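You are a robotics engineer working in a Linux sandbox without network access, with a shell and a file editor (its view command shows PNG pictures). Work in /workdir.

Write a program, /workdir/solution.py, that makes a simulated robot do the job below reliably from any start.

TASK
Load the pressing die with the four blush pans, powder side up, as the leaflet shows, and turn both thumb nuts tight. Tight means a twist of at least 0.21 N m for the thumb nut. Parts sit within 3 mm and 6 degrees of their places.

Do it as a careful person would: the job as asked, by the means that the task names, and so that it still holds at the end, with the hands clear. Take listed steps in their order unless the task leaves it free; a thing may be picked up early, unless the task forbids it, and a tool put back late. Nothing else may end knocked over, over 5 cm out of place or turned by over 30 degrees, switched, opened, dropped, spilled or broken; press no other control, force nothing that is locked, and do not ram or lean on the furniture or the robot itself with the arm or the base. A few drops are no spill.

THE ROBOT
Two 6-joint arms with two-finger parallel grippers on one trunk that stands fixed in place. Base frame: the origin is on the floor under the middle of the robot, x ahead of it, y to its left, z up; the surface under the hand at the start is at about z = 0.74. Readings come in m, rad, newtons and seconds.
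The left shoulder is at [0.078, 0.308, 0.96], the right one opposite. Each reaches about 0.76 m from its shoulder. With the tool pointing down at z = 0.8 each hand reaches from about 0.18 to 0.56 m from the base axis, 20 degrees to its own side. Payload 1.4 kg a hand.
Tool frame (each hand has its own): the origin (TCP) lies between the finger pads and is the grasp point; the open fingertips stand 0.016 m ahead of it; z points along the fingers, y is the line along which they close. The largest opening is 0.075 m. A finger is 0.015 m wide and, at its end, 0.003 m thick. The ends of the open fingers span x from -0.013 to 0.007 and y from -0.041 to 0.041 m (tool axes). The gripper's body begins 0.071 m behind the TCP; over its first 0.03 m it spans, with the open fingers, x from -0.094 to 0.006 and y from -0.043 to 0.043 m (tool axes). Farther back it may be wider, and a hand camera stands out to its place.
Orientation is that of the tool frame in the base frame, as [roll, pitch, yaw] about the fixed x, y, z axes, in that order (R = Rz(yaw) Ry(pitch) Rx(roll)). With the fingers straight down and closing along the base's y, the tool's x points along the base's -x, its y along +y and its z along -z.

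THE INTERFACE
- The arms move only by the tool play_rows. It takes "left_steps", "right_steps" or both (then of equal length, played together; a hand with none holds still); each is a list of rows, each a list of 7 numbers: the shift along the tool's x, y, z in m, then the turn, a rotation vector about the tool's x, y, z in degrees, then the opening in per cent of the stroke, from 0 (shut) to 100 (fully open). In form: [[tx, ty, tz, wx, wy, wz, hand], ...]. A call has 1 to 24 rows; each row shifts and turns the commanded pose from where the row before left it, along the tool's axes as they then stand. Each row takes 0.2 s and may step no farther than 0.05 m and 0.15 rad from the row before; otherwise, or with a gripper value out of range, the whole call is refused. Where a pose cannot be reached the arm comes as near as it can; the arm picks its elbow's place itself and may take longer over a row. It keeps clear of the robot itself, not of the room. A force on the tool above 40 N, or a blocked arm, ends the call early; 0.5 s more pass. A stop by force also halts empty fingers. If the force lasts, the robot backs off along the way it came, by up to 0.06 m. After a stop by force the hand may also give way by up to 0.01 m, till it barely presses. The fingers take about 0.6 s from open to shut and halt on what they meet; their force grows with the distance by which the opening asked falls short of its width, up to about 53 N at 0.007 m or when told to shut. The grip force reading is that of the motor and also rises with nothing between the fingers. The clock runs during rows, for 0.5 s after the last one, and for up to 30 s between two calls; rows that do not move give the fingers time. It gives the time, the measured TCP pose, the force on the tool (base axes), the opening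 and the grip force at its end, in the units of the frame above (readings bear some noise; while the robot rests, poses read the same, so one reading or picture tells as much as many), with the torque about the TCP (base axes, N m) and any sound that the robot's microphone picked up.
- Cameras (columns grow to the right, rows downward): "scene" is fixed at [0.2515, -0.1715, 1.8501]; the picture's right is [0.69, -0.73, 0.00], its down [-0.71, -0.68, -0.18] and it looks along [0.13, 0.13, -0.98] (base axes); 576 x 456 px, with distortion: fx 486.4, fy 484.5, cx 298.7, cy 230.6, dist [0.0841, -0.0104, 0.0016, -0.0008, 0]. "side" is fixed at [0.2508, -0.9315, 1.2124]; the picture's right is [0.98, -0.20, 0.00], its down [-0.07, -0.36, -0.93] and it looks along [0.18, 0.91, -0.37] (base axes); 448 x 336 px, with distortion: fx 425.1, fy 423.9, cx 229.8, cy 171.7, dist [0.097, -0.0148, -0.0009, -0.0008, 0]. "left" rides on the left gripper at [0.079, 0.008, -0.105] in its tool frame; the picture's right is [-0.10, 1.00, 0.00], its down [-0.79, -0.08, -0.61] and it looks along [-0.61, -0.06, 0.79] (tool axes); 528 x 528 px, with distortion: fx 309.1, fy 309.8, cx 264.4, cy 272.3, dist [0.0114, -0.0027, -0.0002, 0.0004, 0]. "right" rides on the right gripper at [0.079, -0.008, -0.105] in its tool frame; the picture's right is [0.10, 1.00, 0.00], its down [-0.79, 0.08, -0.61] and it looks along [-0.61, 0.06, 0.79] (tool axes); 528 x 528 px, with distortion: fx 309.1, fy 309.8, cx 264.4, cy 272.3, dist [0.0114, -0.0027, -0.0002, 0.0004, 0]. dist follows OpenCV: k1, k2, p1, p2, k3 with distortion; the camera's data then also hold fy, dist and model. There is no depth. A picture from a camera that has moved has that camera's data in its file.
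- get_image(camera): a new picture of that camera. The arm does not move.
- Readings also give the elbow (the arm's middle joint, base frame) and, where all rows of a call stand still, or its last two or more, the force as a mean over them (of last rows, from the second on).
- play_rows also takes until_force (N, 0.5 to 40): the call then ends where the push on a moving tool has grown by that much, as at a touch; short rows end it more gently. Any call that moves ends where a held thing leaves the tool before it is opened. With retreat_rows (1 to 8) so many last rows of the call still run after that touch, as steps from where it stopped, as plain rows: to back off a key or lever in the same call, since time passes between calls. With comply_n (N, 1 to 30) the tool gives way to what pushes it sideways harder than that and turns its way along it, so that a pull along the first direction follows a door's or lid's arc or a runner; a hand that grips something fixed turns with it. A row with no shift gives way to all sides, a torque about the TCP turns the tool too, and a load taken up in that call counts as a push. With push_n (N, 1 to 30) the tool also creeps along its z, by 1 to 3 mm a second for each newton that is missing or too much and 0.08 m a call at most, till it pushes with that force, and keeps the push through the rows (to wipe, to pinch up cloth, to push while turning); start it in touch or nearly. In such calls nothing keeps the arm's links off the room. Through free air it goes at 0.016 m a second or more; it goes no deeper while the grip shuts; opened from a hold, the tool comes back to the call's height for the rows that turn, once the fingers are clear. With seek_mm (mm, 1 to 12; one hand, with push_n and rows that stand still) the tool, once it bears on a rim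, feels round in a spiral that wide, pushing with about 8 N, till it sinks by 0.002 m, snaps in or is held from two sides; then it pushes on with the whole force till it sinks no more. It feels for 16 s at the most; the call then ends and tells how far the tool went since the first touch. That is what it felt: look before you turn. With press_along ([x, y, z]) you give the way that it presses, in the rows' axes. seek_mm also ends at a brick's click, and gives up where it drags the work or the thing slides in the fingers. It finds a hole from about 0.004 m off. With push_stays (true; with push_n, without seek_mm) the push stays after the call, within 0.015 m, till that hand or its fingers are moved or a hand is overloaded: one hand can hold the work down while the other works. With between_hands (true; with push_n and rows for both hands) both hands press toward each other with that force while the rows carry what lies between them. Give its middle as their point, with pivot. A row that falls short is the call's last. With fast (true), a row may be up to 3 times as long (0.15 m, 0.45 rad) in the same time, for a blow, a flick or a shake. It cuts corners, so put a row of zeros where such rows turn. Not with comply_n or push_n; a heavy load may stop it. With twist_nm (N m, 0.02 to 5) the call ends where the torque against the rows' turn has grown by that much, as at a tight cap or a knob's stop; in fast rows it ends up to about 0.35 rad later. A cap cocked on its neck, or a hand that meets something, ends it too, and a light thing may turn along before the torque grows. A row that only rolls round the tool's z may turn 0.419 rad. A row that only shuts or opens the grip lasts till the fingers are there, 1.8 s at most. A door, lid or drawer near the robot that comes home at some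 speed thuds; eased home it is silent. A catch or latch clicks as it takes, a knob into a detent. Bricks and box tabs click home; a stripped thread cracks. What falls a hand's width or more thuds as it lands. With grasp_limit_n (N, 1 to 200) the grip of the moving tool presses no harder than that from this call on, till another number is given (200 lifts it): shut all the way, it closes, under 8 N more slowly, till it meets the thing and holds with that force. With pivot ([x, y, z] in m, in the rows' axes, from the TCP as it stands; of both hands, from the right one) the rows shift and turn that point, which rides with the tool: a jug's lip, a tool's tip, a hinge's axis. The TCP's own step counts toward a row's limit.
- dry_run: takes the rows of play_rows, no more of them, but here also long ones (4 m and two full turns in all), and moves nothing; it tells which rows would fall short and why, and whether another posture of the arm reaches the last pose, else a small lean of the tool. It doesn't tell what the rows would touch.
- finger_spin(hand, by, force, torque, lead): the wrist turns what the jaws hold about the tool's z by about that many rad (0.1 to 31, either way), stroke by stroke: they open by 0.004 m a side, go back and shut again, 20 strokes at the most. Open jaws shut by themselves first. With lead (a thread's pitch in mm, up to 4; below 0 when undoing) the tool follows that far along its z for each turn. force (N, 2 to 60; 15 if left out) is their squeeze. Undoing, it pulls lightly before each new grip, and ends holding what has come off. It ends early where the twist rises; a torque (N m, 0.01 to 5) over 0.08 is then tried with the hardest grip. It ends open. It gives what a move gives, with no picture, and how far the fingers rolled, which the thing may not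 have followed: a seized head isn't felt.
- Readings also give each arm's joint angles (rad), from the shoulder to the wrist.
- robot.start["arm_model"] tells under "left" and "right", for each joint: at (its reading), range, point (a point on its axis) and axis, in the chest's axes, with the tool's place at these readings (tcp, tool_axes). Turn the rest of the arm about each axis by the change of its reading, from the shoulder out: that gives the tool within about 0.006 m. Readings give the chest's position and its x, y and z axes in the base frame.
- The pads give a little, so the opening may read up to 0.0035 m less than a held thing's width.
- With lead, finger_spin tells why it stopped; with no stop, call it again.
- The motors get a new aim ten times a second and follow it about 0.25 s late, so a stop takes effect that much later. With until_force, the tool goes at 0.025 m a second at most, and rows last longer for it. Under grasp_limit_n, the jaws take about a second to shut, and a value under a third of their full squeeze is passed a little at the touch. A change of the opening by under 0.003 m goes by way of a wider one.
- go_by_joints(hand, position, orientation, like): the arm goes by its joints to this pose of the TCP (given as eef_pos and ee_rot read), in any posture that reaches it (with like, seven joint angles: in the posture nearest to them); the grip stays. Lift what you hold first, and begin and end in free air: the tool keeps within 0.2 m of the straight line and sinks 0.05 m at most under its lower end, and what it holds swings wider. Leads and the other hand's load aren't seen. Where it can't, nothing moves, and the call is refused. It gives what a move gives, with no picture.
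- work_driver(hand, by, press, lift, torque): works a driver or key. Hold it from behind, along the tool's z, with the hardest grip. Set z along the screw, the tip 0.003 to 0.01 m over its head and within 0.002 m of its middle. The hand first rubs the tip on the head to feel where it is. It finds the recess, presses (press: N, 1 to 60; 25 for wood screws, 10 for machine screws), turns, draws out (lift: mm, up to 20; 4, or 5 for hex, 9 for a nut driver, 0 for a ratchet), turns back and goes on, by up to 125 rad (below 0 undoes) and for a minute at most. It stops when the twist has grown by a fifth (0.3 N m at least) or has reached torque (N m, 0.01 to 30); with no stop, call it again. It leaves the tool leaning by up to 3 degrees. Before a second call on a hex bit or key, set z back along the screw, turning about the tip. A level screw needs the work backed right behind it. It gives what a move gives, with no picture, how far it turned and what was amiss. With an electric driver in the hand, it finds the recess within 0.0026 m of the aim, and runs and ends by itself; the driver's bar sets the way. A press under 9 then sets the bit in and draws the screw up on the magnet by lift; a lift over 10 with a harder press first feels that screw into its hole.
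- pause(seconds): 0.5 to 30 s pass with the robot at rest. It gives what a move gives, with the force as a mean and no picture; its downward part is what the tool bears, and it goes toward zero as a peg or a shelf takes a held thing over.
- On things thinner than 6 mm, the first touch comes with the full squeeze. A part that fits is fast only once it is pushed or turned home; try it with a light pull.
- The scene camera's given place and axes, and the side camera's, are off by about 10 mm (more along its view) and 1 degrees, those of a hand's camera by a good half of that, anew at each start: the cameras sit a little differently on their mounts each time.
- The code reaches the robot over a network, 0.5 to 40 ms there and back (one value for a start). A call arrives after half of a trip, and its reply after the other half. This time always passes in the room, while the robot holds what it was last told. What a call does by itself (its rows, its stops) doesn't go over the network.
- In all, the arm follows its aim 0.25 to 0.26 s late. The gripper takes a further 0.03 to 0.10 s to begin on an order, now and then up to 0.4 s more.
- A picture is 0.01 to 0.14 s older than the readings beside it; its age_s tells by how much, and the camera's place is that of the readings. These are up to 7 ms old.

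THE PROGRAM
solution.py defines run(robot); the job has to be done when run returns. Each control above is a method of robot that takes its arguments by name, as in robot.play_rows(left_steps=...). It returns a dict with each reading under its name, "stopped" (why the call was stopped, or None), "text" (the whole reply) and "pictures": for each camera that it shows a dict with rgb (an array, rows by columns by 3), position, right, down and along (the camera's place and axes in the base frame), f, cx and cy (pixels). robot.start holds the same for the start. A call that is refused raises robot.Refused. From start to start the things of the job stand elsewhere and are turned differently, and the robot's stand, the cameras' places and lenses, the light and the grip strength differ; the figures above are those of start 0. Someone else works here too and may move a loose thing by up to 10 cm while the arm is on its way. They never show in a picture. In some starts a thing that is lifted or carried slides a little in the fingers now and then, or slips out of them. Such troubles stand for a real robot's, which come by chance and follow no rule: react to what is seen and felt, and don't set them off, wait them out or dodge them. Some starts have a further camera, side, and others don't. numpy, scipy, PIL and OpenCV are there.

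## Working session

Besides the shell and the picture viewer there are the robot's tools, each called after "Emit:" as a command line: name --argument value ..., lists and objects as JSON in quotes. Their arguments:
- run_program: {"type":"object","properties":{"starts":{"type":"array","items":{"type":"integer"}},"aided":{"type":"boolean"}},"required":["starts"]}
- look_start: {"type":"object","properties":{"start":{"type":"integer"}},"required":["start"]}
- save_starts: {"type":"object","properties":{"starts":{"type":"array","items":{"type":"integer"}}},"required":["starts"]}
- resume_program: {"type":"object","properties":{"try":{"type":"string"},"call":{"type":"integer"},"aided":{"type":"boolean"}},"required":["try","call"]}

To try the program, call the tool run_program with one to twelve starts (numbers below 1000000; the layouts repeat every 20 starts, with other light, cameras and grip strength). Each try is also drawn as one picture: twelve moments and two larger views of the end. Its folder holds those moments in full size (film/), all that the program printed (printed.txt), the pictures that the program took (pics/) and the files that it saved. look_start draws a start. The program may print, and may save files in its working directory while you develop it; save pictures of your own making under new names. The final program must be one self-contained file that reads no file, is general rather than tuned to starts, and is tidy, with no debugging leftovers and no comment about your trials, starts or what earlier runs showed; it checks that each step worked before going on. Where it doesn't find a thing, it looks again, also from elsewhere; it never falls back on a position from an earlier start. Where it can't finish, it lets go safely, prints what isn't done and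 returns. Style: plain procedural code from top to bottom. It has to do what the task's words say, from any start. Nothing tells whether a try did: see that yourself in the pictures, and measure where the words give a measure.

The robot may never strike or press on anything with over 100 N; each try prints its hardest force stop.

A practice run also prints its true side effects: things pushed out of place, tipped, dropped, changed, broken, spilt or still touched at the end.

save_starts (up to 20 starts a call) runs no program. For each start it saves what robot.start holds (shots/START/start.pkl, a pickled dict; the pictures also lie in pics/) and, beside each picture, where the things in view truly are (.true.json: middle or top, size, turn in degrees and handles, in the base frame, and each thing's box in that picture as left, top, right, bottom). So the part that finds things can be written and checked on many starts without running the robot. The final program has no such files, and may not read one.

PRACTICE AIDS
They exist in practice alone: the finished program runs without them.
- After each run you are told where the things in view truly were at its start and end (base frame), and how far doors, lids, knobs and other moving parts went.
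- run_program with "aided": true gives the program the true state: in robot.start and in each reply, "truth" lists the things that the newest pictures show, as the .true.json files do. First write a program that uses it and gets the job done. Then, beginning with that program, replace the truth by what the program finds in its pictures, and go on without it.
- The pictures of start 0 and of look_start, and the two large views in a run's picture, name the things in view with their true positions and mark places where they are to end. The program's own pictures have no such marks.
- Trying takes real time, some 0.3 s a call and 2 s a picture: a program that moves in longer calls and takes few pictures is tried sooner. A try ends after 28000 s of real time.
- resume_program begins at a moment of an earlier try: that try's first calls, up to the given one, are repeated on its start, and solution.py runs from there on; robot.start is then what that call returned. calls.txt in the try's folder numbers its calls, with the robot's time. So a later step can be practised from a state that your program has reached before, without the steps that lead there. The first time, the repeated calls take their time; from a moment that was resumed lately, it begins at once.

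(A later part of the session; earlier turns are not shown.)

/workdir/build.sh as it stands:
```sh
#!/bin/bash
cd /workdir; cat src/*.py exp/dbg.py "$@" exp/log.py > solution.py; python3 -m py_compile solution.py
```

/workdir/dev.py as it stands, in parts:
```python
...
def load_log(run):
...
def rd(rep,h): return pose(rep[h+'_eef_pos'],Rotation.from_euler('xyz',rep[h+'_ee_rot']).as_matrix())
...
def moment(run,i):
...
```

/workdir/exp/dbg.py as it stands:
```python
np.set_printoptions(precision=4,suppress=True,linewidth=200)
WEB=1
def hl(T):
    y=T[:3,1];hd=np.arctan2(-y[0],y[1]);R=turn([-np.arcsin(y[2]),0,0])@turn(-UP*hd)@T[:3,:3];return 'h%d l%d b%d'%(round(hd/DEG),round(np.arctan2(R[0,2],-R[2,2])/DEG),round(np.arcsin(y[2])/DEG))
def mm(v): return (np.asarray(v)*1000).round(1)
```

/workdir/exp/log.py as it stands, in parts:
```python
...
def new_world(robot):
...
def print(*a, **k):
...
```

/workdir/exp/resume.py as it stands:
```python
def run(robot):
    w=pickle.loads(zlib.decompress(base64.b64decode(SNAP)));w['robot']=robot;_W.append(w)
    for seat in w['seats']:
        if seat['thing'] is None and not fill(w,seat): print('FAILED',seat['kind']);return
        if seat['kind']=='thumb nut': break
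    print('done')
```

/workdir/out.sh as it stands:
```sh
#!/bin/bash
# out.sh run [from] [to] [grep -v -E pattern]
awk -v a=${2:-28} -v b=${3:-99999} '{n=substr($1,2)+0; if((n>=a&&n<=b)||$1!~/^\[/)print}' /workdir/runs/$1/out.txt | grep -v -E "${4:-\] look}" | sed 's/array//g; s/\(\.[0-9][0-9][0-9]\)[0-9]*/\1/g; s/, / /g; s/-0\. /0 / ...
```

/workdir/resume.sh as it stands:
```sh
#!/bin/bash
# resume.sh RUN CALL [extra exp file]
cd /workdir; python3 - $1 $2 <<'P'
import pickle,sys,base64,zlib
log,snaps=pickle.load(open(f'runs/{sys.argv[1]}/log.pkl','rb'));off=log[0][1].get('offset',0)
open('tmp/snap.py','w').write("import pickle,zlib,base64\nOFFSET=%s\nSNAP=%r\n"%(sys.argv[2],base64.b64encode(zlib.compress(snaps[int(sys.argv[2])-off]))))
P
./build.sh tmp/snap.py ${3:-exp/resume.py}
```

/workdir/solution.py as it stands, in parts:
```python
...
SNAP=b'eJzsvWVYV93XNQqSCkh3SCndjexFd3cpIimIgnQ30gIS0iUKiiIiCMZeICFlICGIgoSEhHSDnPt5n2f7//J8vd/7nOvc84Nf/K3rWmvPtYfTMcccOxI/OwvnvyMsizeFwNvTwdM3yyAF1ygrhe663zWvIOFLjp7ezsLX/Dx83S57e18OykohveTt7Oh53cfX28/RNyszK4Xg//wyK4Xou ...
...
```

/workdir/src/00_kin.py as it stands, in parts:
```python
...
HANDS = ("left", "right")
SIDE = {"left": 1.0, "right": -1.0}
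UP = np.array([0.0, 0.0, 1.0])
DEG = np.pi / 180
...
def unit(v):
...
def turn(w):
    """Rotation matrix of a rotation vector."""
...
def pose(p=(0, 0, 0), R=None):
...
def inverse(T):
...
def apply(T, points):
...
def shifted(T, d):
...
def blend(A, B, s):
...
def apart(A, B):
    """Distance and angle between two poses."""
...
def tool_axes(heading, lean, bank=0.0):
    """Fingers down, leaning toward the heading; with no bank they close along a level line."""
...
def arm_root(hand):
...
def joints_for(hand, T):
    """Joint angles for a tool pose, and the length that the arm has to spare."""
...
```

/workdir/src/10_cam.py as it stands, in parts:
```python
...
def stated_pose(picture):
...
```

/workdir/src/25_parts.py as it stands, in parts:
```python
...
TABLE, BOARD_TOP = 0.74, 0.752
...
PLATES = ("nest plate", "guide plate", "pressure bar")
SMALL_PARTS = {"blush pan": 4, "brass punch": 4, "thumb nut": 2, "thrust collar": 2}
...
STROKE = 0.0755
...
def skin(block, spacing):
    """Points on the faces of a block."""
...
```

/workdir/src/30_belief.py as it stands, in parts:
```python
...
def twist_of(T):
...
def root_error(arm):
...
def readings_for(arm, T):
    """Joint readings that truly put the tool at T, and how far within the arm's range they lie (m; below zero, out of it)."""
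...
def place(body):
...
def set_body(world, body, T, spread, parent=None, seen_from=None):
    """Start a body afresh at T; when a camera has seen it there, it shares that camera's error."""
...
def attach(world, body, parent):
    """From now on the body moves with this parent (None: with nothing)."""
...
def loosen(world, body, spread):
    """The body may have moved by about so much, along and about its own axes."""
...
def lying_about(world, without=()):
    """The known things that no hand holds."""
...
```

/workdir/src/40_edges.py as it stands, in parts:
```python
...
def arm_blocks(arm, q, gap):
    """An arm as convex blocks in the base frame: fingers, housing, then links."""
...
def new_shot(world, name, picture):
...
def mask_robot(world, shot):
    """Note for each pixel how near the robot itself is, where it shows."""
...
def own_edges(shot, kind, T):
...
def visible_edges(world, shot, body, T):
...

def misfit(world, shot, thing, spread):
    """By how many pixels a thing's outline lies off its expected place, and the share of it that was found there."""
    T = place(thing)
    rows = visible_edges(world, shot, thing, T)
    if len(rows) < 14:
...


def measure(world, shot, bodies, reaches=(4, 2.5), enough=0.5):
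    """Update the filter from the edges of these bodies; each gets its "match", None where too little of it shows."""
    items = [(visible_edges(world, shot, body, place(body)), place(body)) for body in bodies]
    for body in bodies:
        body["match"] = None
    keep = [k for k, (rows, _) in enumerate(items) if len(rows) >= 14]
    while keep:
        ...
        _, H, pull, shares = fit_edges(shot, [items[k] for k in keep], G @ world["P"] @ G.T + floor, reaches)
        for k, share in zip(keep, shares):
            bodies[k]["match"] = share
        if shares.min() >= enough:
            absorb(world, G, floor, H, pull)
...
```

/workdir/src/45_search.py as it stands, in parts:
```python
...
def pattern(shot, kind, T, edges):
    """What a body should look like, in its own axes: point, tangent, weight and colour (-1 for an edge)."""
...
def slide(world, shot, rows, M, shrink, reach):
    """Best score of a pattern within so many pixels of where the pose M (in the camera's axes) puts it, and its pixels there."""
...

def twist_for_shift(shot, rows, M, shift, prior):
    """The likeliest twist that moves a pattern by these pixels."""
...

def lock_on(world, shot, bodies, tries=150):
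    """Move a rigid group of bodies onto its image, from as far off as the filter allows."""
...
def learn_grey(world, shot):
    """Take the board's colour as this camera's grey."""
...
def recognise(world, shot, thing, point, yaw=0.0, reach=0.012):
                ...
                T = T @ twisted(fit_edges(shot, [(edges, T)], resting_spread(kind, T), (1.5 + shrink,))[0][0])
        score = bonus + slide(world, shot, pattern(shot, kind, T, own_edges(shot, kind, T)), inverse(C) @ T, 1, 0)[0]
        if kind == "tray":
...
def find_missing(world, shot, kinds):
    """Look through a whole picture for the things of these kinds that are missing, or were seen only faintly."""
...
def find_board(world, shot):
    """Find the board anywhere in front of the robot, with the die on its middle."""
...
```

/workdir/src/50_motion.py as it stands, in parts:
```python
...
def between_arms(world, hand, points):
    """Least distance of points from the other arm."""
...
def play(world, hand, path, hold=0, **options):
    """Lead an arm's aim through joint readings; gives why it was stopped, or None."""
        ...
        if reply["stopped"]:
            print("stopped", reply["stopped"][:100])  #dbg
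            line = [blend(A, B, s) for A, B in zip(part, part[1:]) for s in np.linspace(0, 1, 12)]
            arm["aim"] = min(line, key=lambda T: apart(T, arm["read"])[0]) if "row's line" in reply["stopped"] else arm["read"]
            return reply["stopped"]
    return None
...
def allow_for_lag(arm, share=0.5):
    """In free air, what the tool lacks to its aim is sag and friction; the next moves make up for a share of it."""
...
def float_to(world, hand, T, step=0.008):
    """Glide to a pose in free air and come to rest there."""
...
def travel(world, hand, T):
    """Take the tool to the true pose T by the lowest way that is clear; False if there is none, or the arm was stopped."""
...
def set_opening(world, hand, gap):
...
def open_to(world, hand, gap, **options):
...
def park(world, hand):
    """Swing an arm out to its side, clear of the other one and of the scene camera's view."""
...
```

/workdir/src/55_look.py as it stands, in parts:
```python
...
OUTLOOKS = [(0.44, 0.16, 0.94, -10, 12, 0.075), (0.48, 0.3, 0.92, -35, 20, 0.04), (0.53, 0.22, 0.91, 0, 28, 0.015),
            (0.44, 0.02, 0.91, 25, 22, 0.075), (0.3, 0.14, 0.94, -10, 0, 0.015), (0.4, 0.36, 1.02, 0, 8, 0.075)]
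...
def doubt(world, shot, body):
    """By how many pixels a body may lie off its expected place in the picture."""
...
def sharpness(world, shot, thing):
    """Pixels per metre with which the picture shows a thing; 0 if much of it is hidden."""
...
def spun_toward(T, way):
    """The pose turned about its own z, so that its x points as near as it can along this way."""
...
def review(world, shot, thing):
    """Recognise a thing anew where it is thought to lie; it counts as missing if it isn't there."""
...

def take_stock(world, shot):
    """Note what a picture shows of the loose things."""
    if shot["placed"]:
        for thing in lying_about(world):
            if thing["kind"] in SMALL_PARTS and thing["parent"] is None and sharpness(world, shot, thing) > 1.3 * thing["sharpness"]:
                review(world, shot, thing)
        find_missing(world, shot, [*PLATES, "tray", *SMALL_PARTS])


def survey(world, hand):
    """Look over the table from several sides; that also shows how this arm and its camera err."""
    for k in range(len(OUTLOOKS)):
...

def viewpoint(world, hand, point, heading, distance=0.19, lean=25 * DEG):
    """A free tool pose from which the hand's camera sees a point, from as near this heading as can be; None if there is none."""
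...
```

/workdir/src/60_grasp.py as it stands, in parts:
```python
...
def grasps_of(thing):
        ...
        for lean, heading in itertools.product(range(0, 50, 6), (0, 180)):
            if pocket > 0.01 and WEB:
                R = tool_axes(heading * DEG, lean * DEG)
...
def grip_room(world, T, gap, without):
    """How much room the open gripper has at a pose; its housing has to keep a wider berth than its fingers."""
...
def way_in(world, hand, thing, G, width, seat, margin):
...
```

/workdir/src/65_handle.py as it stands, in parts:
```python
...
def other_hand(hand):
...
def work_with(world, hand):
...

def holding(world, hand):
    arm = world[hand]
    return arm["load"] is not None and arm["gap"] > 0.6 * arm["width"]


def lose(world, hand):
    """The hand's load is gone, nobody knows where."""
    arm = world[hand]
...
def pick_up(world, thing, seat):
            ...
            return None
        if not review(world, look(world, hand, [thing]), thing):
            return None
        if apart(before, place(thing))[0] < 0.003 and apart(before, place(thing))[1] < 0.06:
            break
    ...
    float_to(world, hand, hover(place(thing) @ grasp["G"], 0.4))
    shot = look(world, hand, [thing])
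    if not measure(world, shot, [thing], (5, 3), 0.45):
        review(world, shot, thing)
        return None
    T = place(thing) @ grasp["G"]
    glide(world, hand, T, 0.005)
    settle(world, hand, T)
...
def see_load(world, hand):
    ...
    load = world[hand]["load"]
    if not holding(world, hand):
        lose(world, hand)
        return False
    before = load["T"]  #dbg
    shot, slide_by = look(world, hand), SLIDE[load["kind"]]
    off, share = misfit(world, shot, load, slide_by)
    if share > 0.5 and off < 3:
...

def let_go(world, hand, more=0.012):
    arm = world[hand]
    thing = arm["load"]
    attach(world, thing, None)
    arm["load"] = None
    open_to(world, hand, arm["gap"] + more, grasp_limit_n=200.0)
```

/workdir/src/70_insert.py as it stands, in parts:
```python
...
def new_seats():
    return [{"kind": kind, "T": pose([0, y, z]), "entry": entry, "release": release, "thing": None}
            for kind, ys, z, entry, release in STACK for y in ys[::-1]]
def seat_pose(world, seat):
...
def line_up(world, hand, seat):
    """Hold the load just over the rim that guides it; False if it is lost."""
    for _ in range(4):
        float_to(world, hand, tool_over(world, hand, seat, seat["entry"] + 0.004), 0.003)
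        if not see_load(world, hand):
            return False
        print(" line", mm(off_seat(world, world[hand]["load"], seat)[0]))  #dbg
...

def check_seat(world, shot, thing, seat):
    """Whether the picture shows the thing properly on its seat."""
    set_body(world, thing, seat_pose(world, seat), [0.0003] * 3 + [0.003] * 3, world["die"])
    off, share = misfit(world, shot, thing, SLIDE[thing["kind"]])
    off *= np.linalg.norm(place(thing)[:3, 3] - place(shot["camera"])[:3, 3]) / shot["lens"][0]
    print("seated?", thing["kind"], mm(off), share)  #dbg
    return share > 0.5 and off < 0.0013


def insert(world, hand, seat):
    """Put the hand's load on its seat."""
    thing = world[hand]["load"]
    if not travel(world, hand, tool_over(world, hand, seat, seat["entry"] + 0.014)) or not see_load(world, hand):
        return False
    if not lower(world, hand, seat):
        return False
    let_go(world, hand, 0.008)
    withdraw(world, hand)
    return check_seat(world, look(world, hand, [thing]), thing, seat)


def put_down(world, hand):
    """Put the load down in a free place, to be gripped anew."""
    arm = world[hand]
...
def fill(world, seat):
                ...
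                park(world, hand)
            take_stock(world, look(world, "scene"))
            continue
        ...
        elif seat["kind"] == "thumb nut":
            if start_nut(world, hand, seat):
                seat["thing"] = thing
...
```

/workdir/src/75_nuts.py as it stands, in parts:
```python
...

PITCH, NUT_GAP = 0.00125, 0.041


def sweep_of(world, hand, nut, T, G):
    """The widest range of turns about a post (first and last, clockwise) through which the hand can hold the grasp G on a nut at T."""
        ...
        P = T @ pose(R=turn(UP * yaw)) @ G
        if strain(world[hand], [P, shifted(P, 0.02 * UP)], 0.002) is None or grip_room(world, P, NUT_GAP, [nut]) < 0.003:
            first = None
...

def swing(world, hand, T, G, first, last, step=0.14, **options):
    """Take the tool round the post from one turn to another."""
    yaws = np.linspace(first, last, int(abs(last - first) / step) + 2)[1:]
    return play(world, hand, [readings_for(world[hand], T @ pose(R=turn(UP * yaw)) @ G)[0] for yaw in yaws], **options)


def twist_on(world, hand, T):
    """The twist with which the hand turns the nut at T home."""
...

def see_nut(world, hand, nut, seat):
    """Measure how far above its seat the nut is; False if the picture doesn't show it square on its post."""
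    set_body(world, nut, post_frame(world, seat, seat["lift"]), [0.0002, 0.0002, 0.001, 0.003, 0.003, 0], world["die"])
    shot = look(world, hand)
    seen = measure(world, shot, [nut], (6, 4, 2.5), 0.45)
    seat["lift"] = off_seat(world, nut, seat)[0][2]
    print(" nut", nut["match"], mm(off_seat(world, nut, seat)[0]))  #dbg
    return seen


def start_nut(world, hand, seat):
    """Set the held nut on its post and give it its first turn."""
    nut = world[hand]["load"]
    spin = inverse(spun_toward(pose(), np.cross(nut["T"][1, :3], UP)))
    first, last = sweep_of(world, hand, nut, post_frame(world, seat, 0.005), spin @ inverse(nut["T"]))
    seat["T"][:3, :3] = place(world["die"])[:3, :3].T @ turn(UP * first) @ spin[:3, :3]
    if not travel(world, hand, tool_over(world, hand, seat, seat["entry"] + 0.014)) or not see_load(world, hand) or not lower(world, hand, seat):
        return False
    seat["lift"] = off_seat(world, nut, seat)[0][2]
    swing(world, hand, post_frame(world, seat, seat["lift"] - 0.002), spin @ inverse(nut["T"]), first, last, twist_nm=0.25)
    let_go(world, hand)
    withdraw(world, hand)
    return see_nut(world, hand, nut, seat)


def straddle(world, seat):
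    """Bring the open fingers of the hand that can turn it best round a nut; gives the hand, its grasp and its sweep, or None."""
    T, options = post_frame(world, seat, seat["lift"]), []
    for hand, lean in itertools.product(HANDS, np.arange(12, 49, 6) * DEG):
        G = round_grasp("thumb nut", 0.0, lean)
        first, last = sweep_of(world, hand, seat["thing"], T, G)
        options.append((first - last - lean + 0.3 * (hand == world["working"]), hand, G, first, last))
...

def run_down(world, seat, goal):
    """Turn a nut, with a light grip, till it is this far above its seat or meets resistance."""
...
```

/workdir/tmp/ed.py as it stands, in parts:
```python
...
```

```bash
cd /workdir && export OMP_NUM_THREADS=1 && ./out.sh 018_start10 528 538 xxx | cut -c1-150; python3 show.py 018_start10 c 532 537 619
```

```text
[528] look right doubt 2.4 ['boa' 1.0 'die' .73 'nes' .97 'gui' .86 'pre' .88 'arm' .99]
[528] nut .933 [0 -.1 7.4]
[528] straddle right h0 l42 b0 96.0 -29.999
[530] look right doubt 2.5 ['boa' 1.0 'die' .86 'nes' .95 'gui' .93 'pre' .89 'arm' .99]
[532] look right doubt 1.7 ['boa' .98 'die' .77 'nes' 1.0 'gui' .95 'pre' .94 'arm' 1.0]
[532] nut .970 [0 0 6.9]
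[537] look right doubt 2.5 ['boa' .46 'die' .12 'nes' .44 'gui' .32 'pre' .16 'arm' .99]
[537] nut .283 [0 0 6.9]
```

View /workdir/tmp/a.png

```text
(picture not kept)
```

```bash
cd /workdir && export OMP_NUM_THREADS=1 && cat > tmp/t5.py <<'E'
exec(open('/workdir/dev.py').read())
log,sn=load_log('018_start10');o=495;h='right';last=None
for i in range(531,540):
    n,k,rep=log[i-o]
    if n=='play_rows': last=rd(rep,h);print(i,len(k.get(h+'_steps',[])),rep['clock'],last[:3,3],hl(last),rep[h+'_wrist_force'],rep[h+'_finger_gap'],rep['stopped'],rep[h+'_joint angles'])
    else: p=rep['pictures'][h];print(i,'age',p['age_s'],mm(twist_of(inverse(last)@stated_pose(p))))
for i in (532,537):
    w,s=moment('018_start10',i);a=w[h];print(mm((a['read']-a['aim'])[:3,3]),a['T'][:3,3],mm(a['errors'][18:]))
E
python3 tmp/t5.py
```

```text
531 7 837.9 [ 0.5488 -0.0066  0.8696] h97 l45 b-4 [2.8, 0.4, 0.5] 0.0413 None [0.401, 1.1, 0.0, 0.675, 1.04, 0.846, -1.201]
532 age 0.092 [  79.5   -8.2 -104.2 -533.8 -482.2 1415.5]
533 4 840.3 [ 0.5468 -0.0066  0.8673] h97 l45 b-3 [3.8, 0.7, 0.8] 0.0284 None [0.401, 1.105, 0.0, 0.674, 1.047, 0.845, -1.199]
534 16 844.0 [0.5355 0.0049 0.8633] h-29 l41 b3 [-2.8, -2.9, -0.3] 0.0274 None [0.691, 1.026, 0.0, 0.827, 0.925, 2.211, 1.087]
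535 4 845.6 [0.5366 0.0051 0.8625] h-29 l42 b4 [-0.2, -0.3, -1.3] 0.0406 None [0.693, 1.023, 0.0, 0.84, 0.908, 2.22, 1.093]
536 17 849.5 [ 0.546  -0.0083  0.8657] h97 l45 b-3 [-2.4, -0.7, -0.6] 0.0406 None [0.4, 1.082, 0.0, 0.723, 1.014, 0.85, -1.19]
537 age 0.088 [  79.3   -8.2 -104.4 -532.9 -482.1 1415.1]
538 3 850.7 [ 0.5464 -0.0086  0.8783] h97 l45 b-4 [-2.2, -0.6, -0.5] 0.0406 None [0.4, 1.082, 0.0, 0.675, 1.059, 0.85, -1.19]
539 6 852.4 [ 0.5491 -0.0234  0.9078] h97 l44 b-4 [-3.1, -0.4, 0.6] 0.0406 None [0.372, 1.11, 0.0, 0.499, 1.232, 0.841, -1.225]
[0.5 0.1 0.8] [ 0.5491 -0.0218  0.8609] [ 2.   0.3 -2.2 -0.1 -0.5 -0.9]
[-0.  -0.4 -0.6] [ 0.5462 -0.0205  0.8569] [ 0.  0. -0. -0. -0. -0.]
```

```bash
cd /workdir && export OMP_NUM_THREADS=1 && cat > tmp/t5.py <<'E'
exec(open('/workdir/dev.py').read())
h='right'
for i in (530,532,537):
    w,s=moment('018_start10',i);a=w[h];loosen(w,a,[.004]*3+[.03]*3);T0=a['T'];D0=place(w['die'])
    marks=[t for t in lying_about(w) if t['kind'] in ('board','die',*PLATES)]
    print(lock_on(w,s,marks),measure(w,s,marks,(7,4,2.5)),[round(m['match'],2) for m in marks],D0[:3,3],place(w['die'])[:3,3],w['cameras'][h]['T'][:3,3])
    B=inverse(root_error(a));print(i,mm(twist_of(inverse(T0)@a['T'])),'dq',mm(joints_for(h,B@a['T'])[0]-a['q']),mm(a['errors'][:18]))
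E
python3 tmp/t5.py
```

```text
True True [np.float64(1.0), np.float64(0.87), np.float64(0.98), np.float64(0.92), np.float64(0.89)] [0.546  0.0866 0.7519] [0.546  0.0866 0.7519] [ 0.0773 -0.0087 -0.104 ]
530 [ 0.1  0.  -0.1  0.1  0.  -0.7] dq [-5.6 -0.1 19.2 56.2 21.1  5.1] [-4.6  4.7 -7.1 61.2 17.7 10.9  0.   0.6  0.5  6.  17.4 15.   9.7 -0.5 -1.7 -4.1 -7.9 -0.5]
True True [np.float64(0.99), np.float64(0.74), np.float64(1.0), np.float64(0.96), np.float64(0.91)] [0.5461 0.0866 0.7519] [0.5461 0.0866 0.7519] [ 0.0773 -0.0087 -0.1041]
532 [ 0.3  0.1 -0.6  1.1 -1.3  0.4] dq [-12.2  -0.4  16.6  58.   18.8   2.7] [-5.3  5.  -7.9 62.  16.8 10.4  0.   0.5  0.5  6.2 18.9 15.   9.6 -0.4 -2.  -4.7 -8.  -0.6]
True True [np.float64(0.99), np.float64(0.68), np.float64(0.95), np.float64(0.95), np.float64(0.87)] [0.5461 0.0866 0.7519] [0.5461 0.0866 0.7519] [ 0.0773 -0.0087 -0.1041]
537 [  5.8   4.8   3.3 -18.    4.5  10. ] dq [-7.1 13.1 13.6 69.5 18.9  2.7] [-5.3  5.1 -8.  62.1 16.9 10.5  0.   0.6  0.5  6.1 19.1 15.   9.6 -0.4 -2.  -4.6 -8.  -0.6]
```

```bash
cd /workdir
python3 - <<'E'
exec(open('tmp/ed.py').read())
func('55','look','''
def find_fingers(world, shot):
    """Learn from its own fingers how a hand's camera is mounted."""
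    arm = world[shot["name"]]
    if not arm["known"]:
        shot["robot"][:] = 9.0
        arm["known"] = lock_on(world, shot, [arm]) and measure(world, shot, [arm], enough=0.8)
        mask_robot(world, shot)
    elif arm["load"] is None:
        measure(world, shot, [arm], enough=0.7)


def look(world, name, without=()):
    """Take a picture, and learn from the board, the die and the plates in it where its camera is."""
    for again in (False, True):
        if again and name in HANDS:
            play(world, name, [], hold=2)
        shot = new_shot(world, name, world["robot"].get_image(camera=name)["pictures"][name])
        if name in HANDS:
            loosen(world, world[name], (1 + 5 * again) * np.array([0.0005] * 3 + [0.0015] * 3))
            find_fingers(world, shot)
        if not world["board"]["known"]:
            shot["placed"] = find_board(world, shot)
            break
        marks = [thing for thing in lying_about(world, without) if thing["kind"] in ("board", "die", *PLATES)]
        dd = doubt(world, shot, world["board"])  #dbg
        near = doubt(world, shot, world["board"]) < 4.5 and not again
        shot["placed"] = (near or lock_on(world, shot, marks)) and measure(world, shot, marks, (7, 4, 2.5), overall=0.55)
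        print("look", name, "doubt %.1f" % dd, [(b["kind"][:3], None if b.get("match") is None else round(float(b["match"]), 2)) for b in marks])  #dbg
        if shot["placed"] or sum(len(visible_edges(world, shot, mark, place(mark))) for mark in marks) < 60:
            break
        print("unplaced", name, again)  #dbg
    if shot["placed"]:
        learn_grey(world, shot)
    return shot
''')
sub('40','enough=0.5):\n    """Update the filter from the edges of these bodies; each gets its "match", None where too little of it shows."""','enough=0.5, overall=0.0):\n    """Update the filter from those bodies whose outline is found to a large enough share, if that of all together is too."""')
sub('40','''        if shares.min() >= enough:''','''        if np.average(shares, weights=[len(items[k][0]) for k in keep]) < overall:
            break
        if shares.min() >= enough:''')
sub('40','''        body["match"] = None
''','''        body["match"] = None  #dbg
''')
sub('40','''    for body in bodies:
''','''    for body in bodies:  #dbg
''')
sub('40','''        for k, share in zip(keep, shares):
            bodies[k]["match"] = share
''','''        for k, share in zip(keep, shares):  #dbg
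            bodies[k]["match"] = share  #dbg
''')
func('55','take_stock','''
def take_stock(world, shot):
    """Note what a picture shows of the loose things: those it shows better than before, or not in their place, and missing ones."""
    if shot["placed"]:
        for thing in lying_about(world):
            if thing["kind"] in (*SMALL_PARTS, *PLATES) and thing["parent"] is None:
                sharp = sharpness(world, shot, thing)
                if sharp > 1.3 * thing["sharpness"] or sharp > 0 and likeness(world, shot, thing["kind"], place(thing), 0.002) < 0.6:
                    review(world, shot, thing)
        find_missing(world, shot, [*PLATES, "tray", *SMALL_PARTS])
''')
sub('45','''def twist_for_shift''','''def likeness(world, shot, kind, T, reach=0.0):
    """Score of a part at this pose, or within so many metres of it in the picture."""
    M = inverse(place(shot["camera"])) @ T
    return slide(world, shot, pattern(shot, kind, T, own_edges(shot, kind, T)), M, 1, reach * shot["lens"][0] / np.linalg.norm(M[:3, 3]))[0]


def twist_for_shift''')
sub('45','score = bonus + slide(world, shot, pattern(shot, kind, T, own_edges(shot, kind, T)), inverse(C) @ T, 1, 0)[0]','score = bonus + likeness(world, shot, kind, T)')
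sub('50','''            print("stopped", reply["stopped"][:100])  #dbg
''','''            print("stopped", reply["stopped"][:100])  #dbg
            if "left the tool" in reply["stopped"] and arm["load"] is not None:
                lose(world, hand)
''')
sub('50','''            line = [blend(A, B, s) for A, B in zip(part, part[1:]) for s in np.linspace(0, 1, 12)]
            arm["aim"] = min(line, key=lambda T: apart(T, arm["read"])[0]) if "row's line" in reply["stopped"] else arm["read"]
''','''            arm["aim"] = arm["read"]
''')
func('65','holding','''
def holding(world, hand):
    arm = world[hand]
    if arm["load"] is not None and arm["gap"] < 0.6 * arm["width"]:
        lose(world, hand)
    return arm["load"] is not None
''')
sub('65','''    if not holding(world, hand):
        lose(world, hand)
        return False
''','''    if not holding(world, hand):
        return False
''')
sub('65','''        if not review(world, look(world, hand, [thing]), thing):
            return None
''','''        shot = look(world, hand, [thing])
        there = review(world, shot, thing)
        take_stock(world, shot)
        if not there:
            return None
''')
sub('70','''    for _ in range(4):
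        float_to(world, hand, tool_over''','''    for _ in range(4):
        if not holding(world, hand):
            return False
        float_to(world, hand, tool_over''')
func('70','check_seat','''
def check_seat(world, shot, thing, seat):
    """Whether the picture shows the thing properly on its seat; then it is noted there."""
    T = seat_pose(world, seat)
    off, share = misfit(world, shot, thing, T, SLIDE[thing["kind"]])
    off *= np.linalg.norm(T[:3, 3] - place(shot["camera"])[:3, 3]) / shot["lens"][0]
    print("seated?", thing["kind"], mm(off), round(share, 2), round(likeness(world, shot, thing["kind"], T, 0.001), 2))  #dbg
    if shot["placed"] and share > 0.55 and off < 0.0016:
        set_body(world, thing, T, [0.0004] * 3 + [0.003] * 3, world["die"])
        seat["thing"] = thing
    return seat["thing"] is thing
''')
sub('40','''def misfit(world, shot, thing, spread):
    """By how many pixels a thing's outline lies off its expected place, and the share of it that was found there."""
    T = place(thing)
''','''def misfit(world, shot, thing, T, spread):
    """By how many pixels a thing's outline lies off the pose T, and the share of it that was found."""
''')
sub('65','misfit(world, shot, load, slide_by)','misfit(world, shot, load, place(load), slide_by)')
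func('70','insert','''
def insert(world, hand, seat):
    """Put the hand's load on its seat, and see that it sits there."""
    thing = world[hand]["load"]
    if not (travel(world, hand, tool_over(world, hand, seat, seat["entry"] + 0.014)) and see_load(world, hand) and lower(world, hand, seat)):
        return
    let_go(world, hand, 0.008)
    withdraw(world, hand)
    if not check_seat(world, look(world, hand, [thing]), thing, seat):
        shot = look_at(world, hand, place(thing)[:3, 3], [thing])
        if shot is not None and not check_seat(world, shot, thing, seat):
            loosen(world, thing, 4 * SLIDE[thing["kind"]])
            thing["known"] = lock_on(world, shot, [thing]) and measure(world, shot, [thing], enough=0.6)
''')
func('70','fill','')
func('55','viewpoint','''
def viewpoint(world, hand, point, distance):
    """A free tool pose from which the hand's camera looks down on a point; None if there is none."""
    arm, out, options = world[hand], point - arm_root(hand), []
    for heading, lean, farther in itertools.product(np.arange(-90, 91, 15) * DEG, np.arange(-5, 46, 10) * DEG, (0, 0.03, 0.07, 0.12)):
        R = tool_axes(np.arctan2(out[1], out[0]) + heading, lean)
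        T = pose(point - R @ apply(world["cameras"][hand]["T"], (distance + farther) * unit([0, -0.42, 1])), R)
        if readings_for(arm, T)[1] > 0.003:
            options.append((abs(heading) + 2 * abs(lean - 15 * DEG) + 15 * farther, T))
    for _, T in sorted(options, key=lambda option: option[0]):
        body = np.vstack([skin(block, 0.03) for block in arm_blocks(arm, readings_for(arm, T)[0], arm["gap"])])
        if grip_room(world, T, arm["gap"], ()) > 0.015 and between_arms(world, hand, body) > 0.03:
            return T
    return None
''')
func('55','look_at','''
def look_at(world, hand, point, without=(), distance=0.2):
    T = viewpoint(world, hand, point, distance)
    return look(world, hand, without) if T is not None and travel(world, hand, T) else None
''')
func('75','swing','''
def swing(world, hand, T, G, first, last, step=0.14, **options):
    """Take the tool round the post from one turn to another, ending gently."""
    yaws = np.linspace(first, last, int(abs(last - first) / step) + 2)
    yaws = [*yaws[1:-1], 0.3 * yaws[-2] + 0.7 * last, last]
    return play(world, hand, [readings_for(world[hand], T @ pose(R=turn(UP * yaw)) @ G)[0] for yaw in yaws], **options)
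''')
func('75','see_nut','''
def see_nut(world, hand, nut, seat):
    """Measure how far above its seat the nut is; False if the pictures don't show it square on its post."""
    for _ in range(2):
        set_body(world, nut, post_frame(world, seat, seat["lift"]), [0.0002, 0.0002, 0.001, 0.003, 0.003, 0], world["die"])
        shot = look(world, hand)
        if shot["placed"] and measure(world, shot, [nut], (6, 4, 2.5), 0.5):
            seat["lift"] = off_seat(world, nut, seat)[0][2]
            print(" nut", round(nut["match"], 2), mm(seat["lift"]))  #dbg
            return True
    print("no nut", nut["match"])  #dbg
    attach(world, nut, None)
    nut["known"], seat["thing"] = False, None
    return False
''')
func('75','start_nut','''
def start_nut(world, hand, seat):
    """Set the held nut on its post, and run it down till it is nearly home."""
    nut = world[hand]["load"]
    spin = inverse(spun_toward(pose(), np.cross(nut["T"][1, :3], UP)))
    first, last = sweep_of(world, hand, nut, post_frame(world, seat, 0.005), spin @ inverse(nut["T"]), 0.0)
    if first > last:
        seat["T"][:3, :3] = place(world["die"])[:3, :3].T @ turn(UP * first) @ spin[:3, :3]
    if not (travel(world, hand, tool_over(world, hand, seat, seat["entry"] + 0.014)) and see_load(world, hand) and lower(world, hand, seat)):
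        return
    seat["lift"] = off_seat(world, nut, seat)[0][2]
    if first > last:
        swing(world, hand, post_frame(world, seat, seat["lift"] - 0.002), spin @ inverse(nut["T"]), first, last, twist_nm=0.25)
    let_go(world, hand)
    withdraw(world, hand)
    if see_nut(world, hand, nut, seat):
        seat["thing"] = nut
        run_down(world, seat)
''')
sub('75','def sweep_of(world, hand, nut, T, G):','def sweep_of(world, hand, nut, T, G, margin):')
sub('75','0.02 * UP)], 0.002)','0.02 * UP)], margin)')
sub('75','seat["thing"], T, G)','seat["thing"], T, G, 0.005)')
func('75','run_down','''
def run_down(world, seat):
    """Turn a nut, with a light grip, till it all but touches its collar or meets resistance."""
    hold = straddle(world, seat)
    if hold is None:
        return
    hand, G, first, last = hold
    for _ in range(60):
        if not see_nut(world, hand, seat["thing"], seat) or seat["lift"] < NEARLY_HOME + 0.0001:
            break
        T, end = post_frame(world, seat, seat["lift"]), max(last, first - 2 * np.pi * (seat["lift"] - NEARLY_HOME) / PITCH)
        open_to(world, hand, 0.0, grasp_limit_n=20.0)
        stopped = swing(world, hand, shifted(T, -0.001 * UP), G, first, end, twist_nm=0.25)
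        open_to(world, hand, NUT_GAP)
        if stopped and seat["lift"] < 0.0015:
            break
        swing(world, hand, T, G, end, first, hold=1)
        allow_for_lag(world[hand])
    withdraw(world, hand)
''')
func('75','tighten','''
def tighten(world, seat, twist):
    """Turn a nut on in small steps till it holds against this twist; notes the twist that it held."""
    hold = straddle(world, seat)
    if hold is None:
        return
    hand, G, first, last = hold
    seat["twist"] = 0.0
    for _ in range(6):
        if not see_nut(world, hand, seat["thing"], seat):
            break
        T, yaw, felt = post_frame(world, seat, seat["lift"]), first, 0.0
        open_to(world, hand, 0.0, grasp_limit_n=200.0)
        while yaw > last and seat["twist"] < twist:
            step = 0.05 if felt > 0.15 or yaw == first else 0.12
            swing(world, hand, T, G, yaw, yaw - step)
            yaw, felt, before = yaw - step, twist_on(world, hand, T), felt
            seat["twist"] = min(felt, before)
            print(" t %.2f" % felt)  #dbg
        open_to(world, hand, NUT_GAP)
        if seat["twist"] >= twist:
            break
        swing(world, hand, T, G, yaw, first, hold=1)
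    print("tightened", round(seat["twist"], 2), mm(seat["lift"]))  #dbg
    withdraw(world, hand)
''')
sub('75','PITCH, NUT_GAP = 0.00125, 0.041','PITCH, NUT_GAP, NEARLY_HOME = 0.00125, 0.041, 0.0004\nSNUG, TIGHT = 0.25, 0.36')
func('65','let_go','''
def let_go(world, hand, more=0.012):
    arm = world[hand]
    if arm["load"] is not None:
        attach(world, arm["load"], None)
        arm["load"] = None
    open_to(world, hand, arm["gap"] + more, grasp_limit_n=200.0)
''')
sub('70','"thing": None}','"thing": None, "twist": 0.0}')
open('src/80_run.py','w').write('''# ---------------------------------------------------------------- the job

def loose_parts(world, kind):
    return [thing for thing in lying_about(world) if thing["kind"] == kind and thing["parent"] is None]


def open_seats(world, kind):
    return [seat for seat in world["seats"] if seat["kind"] == kind and seat["thing"] is None]


def nearer_hand(point):
    return HANDS[int(point[1] < 0)]


def search(world, kind):
    """Look for a missing part: where it was last, then from above, on the die and all over the table."""
    thing = next(thing for thing in world["things"] if thing["kind"] == kind and not thing["known"])
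    last, die = np.append(place(thing)[:2, 3], BOARD_TOP), apply(place(world["die"]), [0, 0, 0.03])
    hands = (nearer_hand(last), other_hand(nearer_hand(last)))
    views = [(hands[0], last), ("scene", None), (hands[0], die), (hands[1], die)] + [(hand, k) for hand in hands[::-1] for k in range(len(OUTLOOKS))]
    print("search", kind, last)  #dbg
    for name, where in views:
        if name == "scene":
            shot = look(world, name) if all(park(world, hand) for hand in HANDS) else None
        else:
            work_with(world, name)
            shot = look_over(world, name, where) if np.ndim(where) == 0 else look_at(world, name, where, distance=0.27)
        if shot is not None:
            for seat in open_seats(world, kind) if name in HANDS and kind != "thumb nut" else ():
                if likeness(world, shot, kind, seat_pose(world, seat), 0.001) > 0.7 and check_seat(world, shot, thing, seat):
                    return True
            take_stock(world, shot)
            if loose_parts(world, kind):
                return True
    return False


def bring(world, seat):
    """One attempt to fetch a part of the seat's kind and seat it, or to put it where it can be gripped better."""
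    thing = max(loose_parts(world, seat["kind"]), key=lambda thing: place(thing)[1, 3])
    hand = pick_up(world, thing, seat_pose(world, seat))
    if hand is None:
        return
    way = way_in(world, hand, thing, inverse(thing["T"]), world[hand]["width"], seat_pose(world, seat), -0.002)
    if way is not None:
        seat["T"] = inverse(place(world["die"])) @ way[1]
        if seat["kind"] == "thumb nut":
            start_nut(world, hand, seat)
        else:
            insert(world, hand, seat)
    if holding(world, hand):
        put_down(world, hand)


def fill(world, kind):
    """Fill the seats of one kind; False if that can't be done."""
    for _ in range(10 + 4 * len(open_seats(world, kind))):
        if not open_seats(world, kind) or any(world[hand]["load"] is not None for hand in HANDS):
            break
        if loose_parts(world, kind):
            bring(world, open_seats(world, kind)[0])
        elif not search(world, kind):
            break
    return not open_seats(world, kind)


def clamp(world):
    """Tighten the nuts in turn: one alone would lever the bar's other end up."""
    near, far = world["seats"][-2:]
    for seat, twist in ((far, SNUG), (near, TIGHT), (far, TIGHT), (near, TIGHT), (far, TIGHT)):
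        if seat["twist"] < twist and all(nut["thing"] is not None and nut["lift"] < 0.0015 for nut in (near, far)):
            tighten(world, seat, twist)


def load_die(world):
    for kind, *_ in STACK:
        if not fill(world, kind):
            return
    clamp(world)


def finish(world):
    """Put down what is still held, take the hands away and tell what isn't done."""
    for hand in HANDS:
        if holding(world, hand):
            put_down(world, hand)
    for hand in sorted(HANDS, key=lambda hand: hand != world["working"]):
        park(world, hand)
    undone = [f"{len(open_seats(world, kind))} x {kind} not in place" for kind, *_ in STACK if open_seats(world, kind)]
    undone += ["a thumb nut isn't tight" for seat in world["seats"][-2:] if seat["thing"] is not None and seat["twist"] < SNUG]
    print("Not done: " + "; ".join(undone) if undone else "The die is loaded; the nuts held %.2f and %.2f N m." % tuple(seat["twist"] for seat in world["seats"][-2:]))


def run(robot):
    world = new_world(robot)
    world["seats"] = new_seats()
    for hand in HANDS:
        park(world, hand)
    take_stock(world, look(world, "scene"))
    for hand in HANDS[::-1]:
        work_with(world, hand)
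        for k in range(len(OUTLOOKS)):
            shot = look_over(world, hand, k)
            if shot is not None:
                take_stock(world, shot)
    if world["die"]["known"]:
        load_die(world)
    finish(world)
''')
func('55','outlook','')
func('55','survey','''
def look_over(world, hand, k):
    """Look over the table from an outlook; several of them also show how this arm and its camera err."""
    x, y, z, heading, lean, gap = OUTLOOKS[k]
    set_opening(world, hand, gap)
    T = pose([x, y * SIDE[hand], z], tool_axes(heading * DEG * SIDE[hand], lean * DEG))
    return look(world, hand) if travel(world, hand, T) else None
''')
sub('60',' and WEB:',':')
open('exp/resume.py','w').write('''def run(robot):
    w=pickle.loads(zlib.decompress(base64.b64decode(SNAP)));w['robot']=robot;_W.append(w)
    for h in HANDS: w[h]['opening']=0. if w[h]['load'] is not None else min(100,100*w[h]['gap']/STROKE)
    load_die(w);finish(w)
''')
E
./build.sh
```

```text
(no output)
```

Emit:
run_program --starts '[30,41,44,49]'

```text
start 30: the program ran to its end; ended at 1403 s after 797 calls; force stops 0; side effects: none; picture: runs/019_start30/film.png
truly, at the start (base frame, m): nest plate middle [0.55, 0.352, 0.763], turned 0.0 degrees; guide plate middle [0.55, 0.268, 0.767], turned 0.0 degrees; pressure bar middle [0.65, 0.09, 0.766], turned -90.0 degrees; blush pan middle [0.259, -0.087, 0.745], turned -70.0 degrees; brass punch middle [0.594, -0.138, 0.765], turned 125.0 degrees; blush pan middle [0.316, 0.029, 0.745], turned 90.0 degrees; brass punch middle [0.417, -0.094, 0.765], turned 24.0 degrees; blush pan middle [0.446, -0.21, 0.757], turned -165.0 degrees; brass punch middle [0.652, -0.26, 0.753], turned -45.0 degrees; blush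 pan middle [0.528, -0.178, 0.757], turned -15.0 degrees; brass punch middle [0.471, -0.072, 0.765], turned 11.0 degrees; thrust collar middle [0.408, 0.169, 0.757], turned -140.0 degrees; thrust collar middle [0.33, 0.216, 0.745], turned -1.0 degrees; thumb nut middle [0.533, -0.091, 0.76], turned 92.0 degrees; thumb nut middle [0.411, 0.002, 0.76], turned 12.0 degrees; pink face cloth middle [0.256, -0.615, 0.761], its own corners [[0.233, -0.526, 0.743], [0.288, -0.619, 0.743], [0.258, -0.723, 0.743], [0.162, -0.572, 0.743]], 33% lying open
truly, at the end (base frame, m): nest plate middle [0.546, 0.09, 0.777], turned -90.0 degrees; guide plate middle [0.545, 0.09, 0.787], turned 90.0 degrees; pressure bar middle [0.545, 0.09, 0.816], turned -90.0 degrees; brass punch middle [0.546, 0.07, 0.797], turned 154.0 degrees; blush pan middle [0.546, 0.152, 0.779], turned 80.0 degrees; brass punch middle [0.545, 0.111, 0.797], turned 14.0 degrees; blush pan middle [0.545, 0.027, 0.779], turned -145.0 degrees; brass punch middle [0.546, 0.028, 0.797], turned -57.0 degrees; blush pan middle [0.545, 0.069, 0.779], turned 5.0 degrees; brass punch middle [0.546, 0.154, 0.797], turned 73.0 degrees; thrust collar middle [0.546, -0.008, 0.827], turned -53.0 degrees; thrust collar middle [0.546, 0.188, 0.827], turned -2.0 degrees; thumb nut middle [0.545, -0.008, 0.841], turned -20.0 degrees; thumb nut middle [0.545, 0.188, 0.84], turned -57.0 degrees; pink face cloth middle [0.256, -0.615, 0.761], its own corners [[0.233, -0.526, 0.743], [0.288, -0.619, 0.743], [0.258, -0.723, 0.743], [0.162, -0.572, 0.743]], 33% lying open; white guest towel middle [0.446, -0.6, 0.757], its own corners [[0.535, -0.56, 0.744], [0.522, -0.622, 0.743], [0.323, -0.648, 0.743], [0.358, -0.465, 0.743]],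 43% lying open
[797] The die is loaded; the nuts held 0.63 and 0.37 N m. cpu 83

start 41: the program ran to its end; ended at 604 s after 406 calls; force stops 0; side effects: none; picture: runs/019_start41/film.png
truly, at the start (base frame, m): nest plate middle [0.55, 0.302, 0.763], turned 0.0 degrees; guide plate middle [0.55, 0.218, 0.767], turned 0.0 degrees; pressure bar middle [0.65, 0.04, 0.766], turned -90.0 degrees; blush pan middle [0.396, 0.011, 0.752], turned 12.0 degrees; brass punch middle [0.416, -0.295, 0.753], turned 62.0 degrees; blush pan middle [0.666, -0.154, 0.757], turned 170.0 degrees; brass punch middle [0.625, -0.289, 0.753], turned -168.0 degrees; blush pan middle [0.456, 0.015, 0.757], turned -24.0 degrees; brass punch middle [0.685, -0.289, 0.753], turned -129.0 degrees; blush pan middle [0.544, -0.214, 0.757], turned -136.0 degrees; brass punch middle [0.616, -0.228, 0.765], turned -96.0 degrees; thrust collar middle [0.407, 0.06, 0.757], turned 118.0 degrees; thrust collar middle [0.364, -0.166, 0.745], turned -79.0 degrees; thumb nut middle [0.377, -0.049, 0.748], turned -154.0 degrees; thumb nut middle [0.394, -0.238, 0.751], turned -108.0 degrees; pink face cloth middle [0.256, -0.665, 0.761], its own corners [[0.233, -0.576, 0.743], [0.288, -0.669, 0.743], [0.258, -0.773, 0.743], [0.162, -0.622, 0.743]], 33% lying open
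truly, at the end (base frame, m): nest plate middle [0.545, 0.04, 0.777], turned 90.0 degrees; guide plate middle [0.297, 0.061, 0.747], turned 45.0 degrees; pressure bar middle [0.65, 0.04, 0.766], turned -90.0 degrees; blush pan middle [0.545, 0.061, 0.779], turned 30.0 degrees; brass punch middle [0.416, -0.295, 0.753], turned 62.0 degrees; blush pan middle [0.546, 0.019, 0.779], turned -170.0 degrees; brass punch middle [0.625, -0.289, 0.753], turned -168.0 degrees; blush pan middle [0.545, 0.103, 0.779], turned 50.0 degrees; brass punch middle [0.685, -0.289, 0.753], turned -129.0 degrees; blush pan middle [0.545, -0.024, 0.779], turned 176.0 degrees; brass punch middle [0.616, -0.228, 0.765], turned -96.0 degrees; thrust collar middle [0.407, 0.06, 0.757], turned 118.0 degrees; thrust collar middle [0.364, -0.166, 0.745], turned -79.0 degrees; thumb nut middle [0.377, -0.049, 0.748], turned -154.0 degrees; thumb nut middle [0.394, -0.238, 0.751], turned -109.0 degrees; pink face cloth middle [0.256, -0.665, 0.761], its own corners [[0.233, -0.576, 0.743], [0.288, -0.669, 0.743], [0.258, -0.773, 0.743], [0.162, -0.622, 0.743]], 33% lying open
[406] Not done: 1 x guide plate not in place; 4 x brass punch not in place; 1 x pressure bar not in place; 2 x thrust collar not in place; 2 x thumb nut not in place cpu 107

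start 44: the program ran to its end; ended at 382 s after 224 calls; force stops 0; side effects: die guide is still touched; picture: runs/019_start44/film.png
truly, at the start (base frame, m): nest plate middle [0.55, 0.202, 0.763], turned 0.0 degrees; guide plate middle [0.55, 0.118, 0.767], turned 0.0 degrees; pressure bar middle [0.65, -0.06, 0.766], turned -90.0 degrees; blush pan middle [0.438, -0.064, 0.757], turned -33.0 degrees; brass punch middle [0.409, -0.317, 0.765], turned 105.0 degrees; blush pan middle [0.496, -0.39, 0.745], turned 17.0 degrees; brass punch middle [0.621, -0.246, 0.765], turned 130.0 degrees; blush pan middle [0.664, -0.336, 0.757], turned -101.0 degrees; brass punch middle [0.576, -0.39, 0.753], turned 30.0 degrees; blush pan middle [0.339, -0.175, 0.745], turned -112.0 degrees; brass punch middle [0.675, -0.4, 0.753], turned 103.0 degrees; thrust collar middle [0.288, 0.078, 0.745], turned -150.0 degrees; thrust collar middle [0.534, -0.306, 0.757], turned -16.0 degrees; thumb nut middle [0.387, -0.246, 0.748], turned 36.0 degrees; thumb nut middle [0.35, -0.05, 0.748], turned -177.0 degrees; black sock tray middle [0.485, -0.525, 0.757], turned -90.0 degrees
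truly, at the end (base frame, m): nest plate middle [0.545, -0.06, 0.777], turned 90.0 degrees; guide plate middle [0.203, -0.534, 0.978], turned 40.0 degrees; pressure bar middle [0.65, -0.06, 0.766], turned -90.0 degrees; blush pan middle [0.546, 0.002, 0.779], turned 10.0 degrees; brass punch middle [0.409, -0.317, 0.765], turned 105.0 degrees; blush pan middle [0.545, -0.123, 0.779], turned 147.0 degrees; brass punch middle [0.621, -0.246, 0.765], turned 130.0 degrees; blush pan middle [0.545, -0.082, 0.779], turned -69.0 degrees; brass punch middle [0.576, -0.39, 0.753], turned 30.0 degrees; blush pan middle [0.545, -0.039, 0.779], turned -111.0 degrees; brass punch middle [0.675, -0.4, 0.753], turned 103.0 degrees; thrust collar middle [0.288, 0.078, 0.745], turned -150.0 degrees; thrust collar middle [0.534, -0.306, 0.757], turned -16.0 degrees; thumb nut middle [0.387, -0.246, 0.748], turned 36.0 degrees; thumb nut middle [0.35, -0.05, 0.748], turned -177.0 degrees; pink face cloth middle [0.256, -0.765, 0.761], its own corners [[0.233, -0.676, 0.743], [0.288, -0.769, 0.743], [0.258, -0.873, 0.743], [0.162, -0.722, 0.743]], 33% lying open
[224] Not done: 1 x guide plate not in place; 4 x brass punch not in place; 1 x pressure bar not in place; 2 x thrust collar not in place; 2 x thumb nut not in place cpu 60

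start 49: the program ran to its end; ended at 1274 s after 751 calls; force stops 0; side effects: none; picture: runs/019_start49/film.png
truly, at the start (base frame, m): nest plate middle [0.55, 0.352, 0.763], turned 0.0 degrees; guide plate middle [0.55, 0.268, 0.767], turned 0.0 degrees; pressure bar middle [0.65, 0.09, 0.766], turned -90.0 degrees; blush pan middle [0.393, -0.008, 0.751], turned 156.0 degrees; brass punch middle [0.606, -0.24, 0.753], turned -50.0 degrees; blush pan middle [0.262, -0.178, 0.745], turned -128.0 degrees; brass punch middle [0.463, -0.033, 0.765], turned 32.0 degrees; blush pan middle [0.537, -0.068, 0.757], turned 140.0 degrees; brass punch middle [0.713, -0.191, 0.757], turned 78.0 degrees; blush pan middle [0.623, -0.064, 0.757], turned 177.0 degrees; brass punch middle [0.387, -0.135, 0.758], turned 162.0 degrees; thrust collar middle [0.343, 0.046, 0.745], turned 96.0 degrees; thrust collar middle [0.474, -0.204, 0.757], turned 129.0 degrees; thumb nut middle [0.349, 0.099, 0.748], turned -73.0 degrees; thumb nut middle [0.354, 0.16, 0.748], turned 77.0 degrees; die base middle [0.545, 0.09, 0.797], turned -90.0 degrees
truly, at the end (base frame, m): nest plate middle [0.545, 0.089, 0.777], turned -90.0 degrees; guide plate middle [0.545, 0.089, 0.787], turned 90.0 degrees; pressure bar middle [0.545, 0.09, 0.819], turned -90.0 degrees; blush pan middle [0.546, 0.152, 0.779], turned 113.0 degrees; brass punch middle [0.545, 0.069, 0.797], turned -21.0 degrees; blush pan middle [0.545, 0.027, 0.779], turned -129.0 degrees; brass punch middle [0.546, 0.153, 0.797], turned 94.0 degrees; blush pan middle [0.545, 0.069, 0.779], turned 148.0 degrees; brass punch middle [0.545, 0.026, 0.797], turned 144.0 degrees; blush pan middle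 [0.545, 0.111, 0.779], turned -174.0 degrees; brass punch middle [0.545, 0.11, 0.797], turned 113.0 degrees; thrust collar middle [0.546, -0.007, 0.834], turned 23.0 degrees; thrust collar middle [0.546, 0.189, 0.826], turned 159.0 degrees; thumb nut middle [0.545, -0.008, 0.847], turned -111.0 degrees; thumb nut middle [0.545, 0.188, 0.84], turned -125.0 degrees; pink face cloth middle [0.256, -0.615, 0.761], its own corners [[0.233, -0.526, 0.743], [0.288, -0.619, 0.743], [0.258, -0.723, 0.743], [0.162, -0.572, 0.743]], 33% lying open
[751] Not done: 1 x thumb nut not in place; a thumb nut isn't tight cpu 159
```

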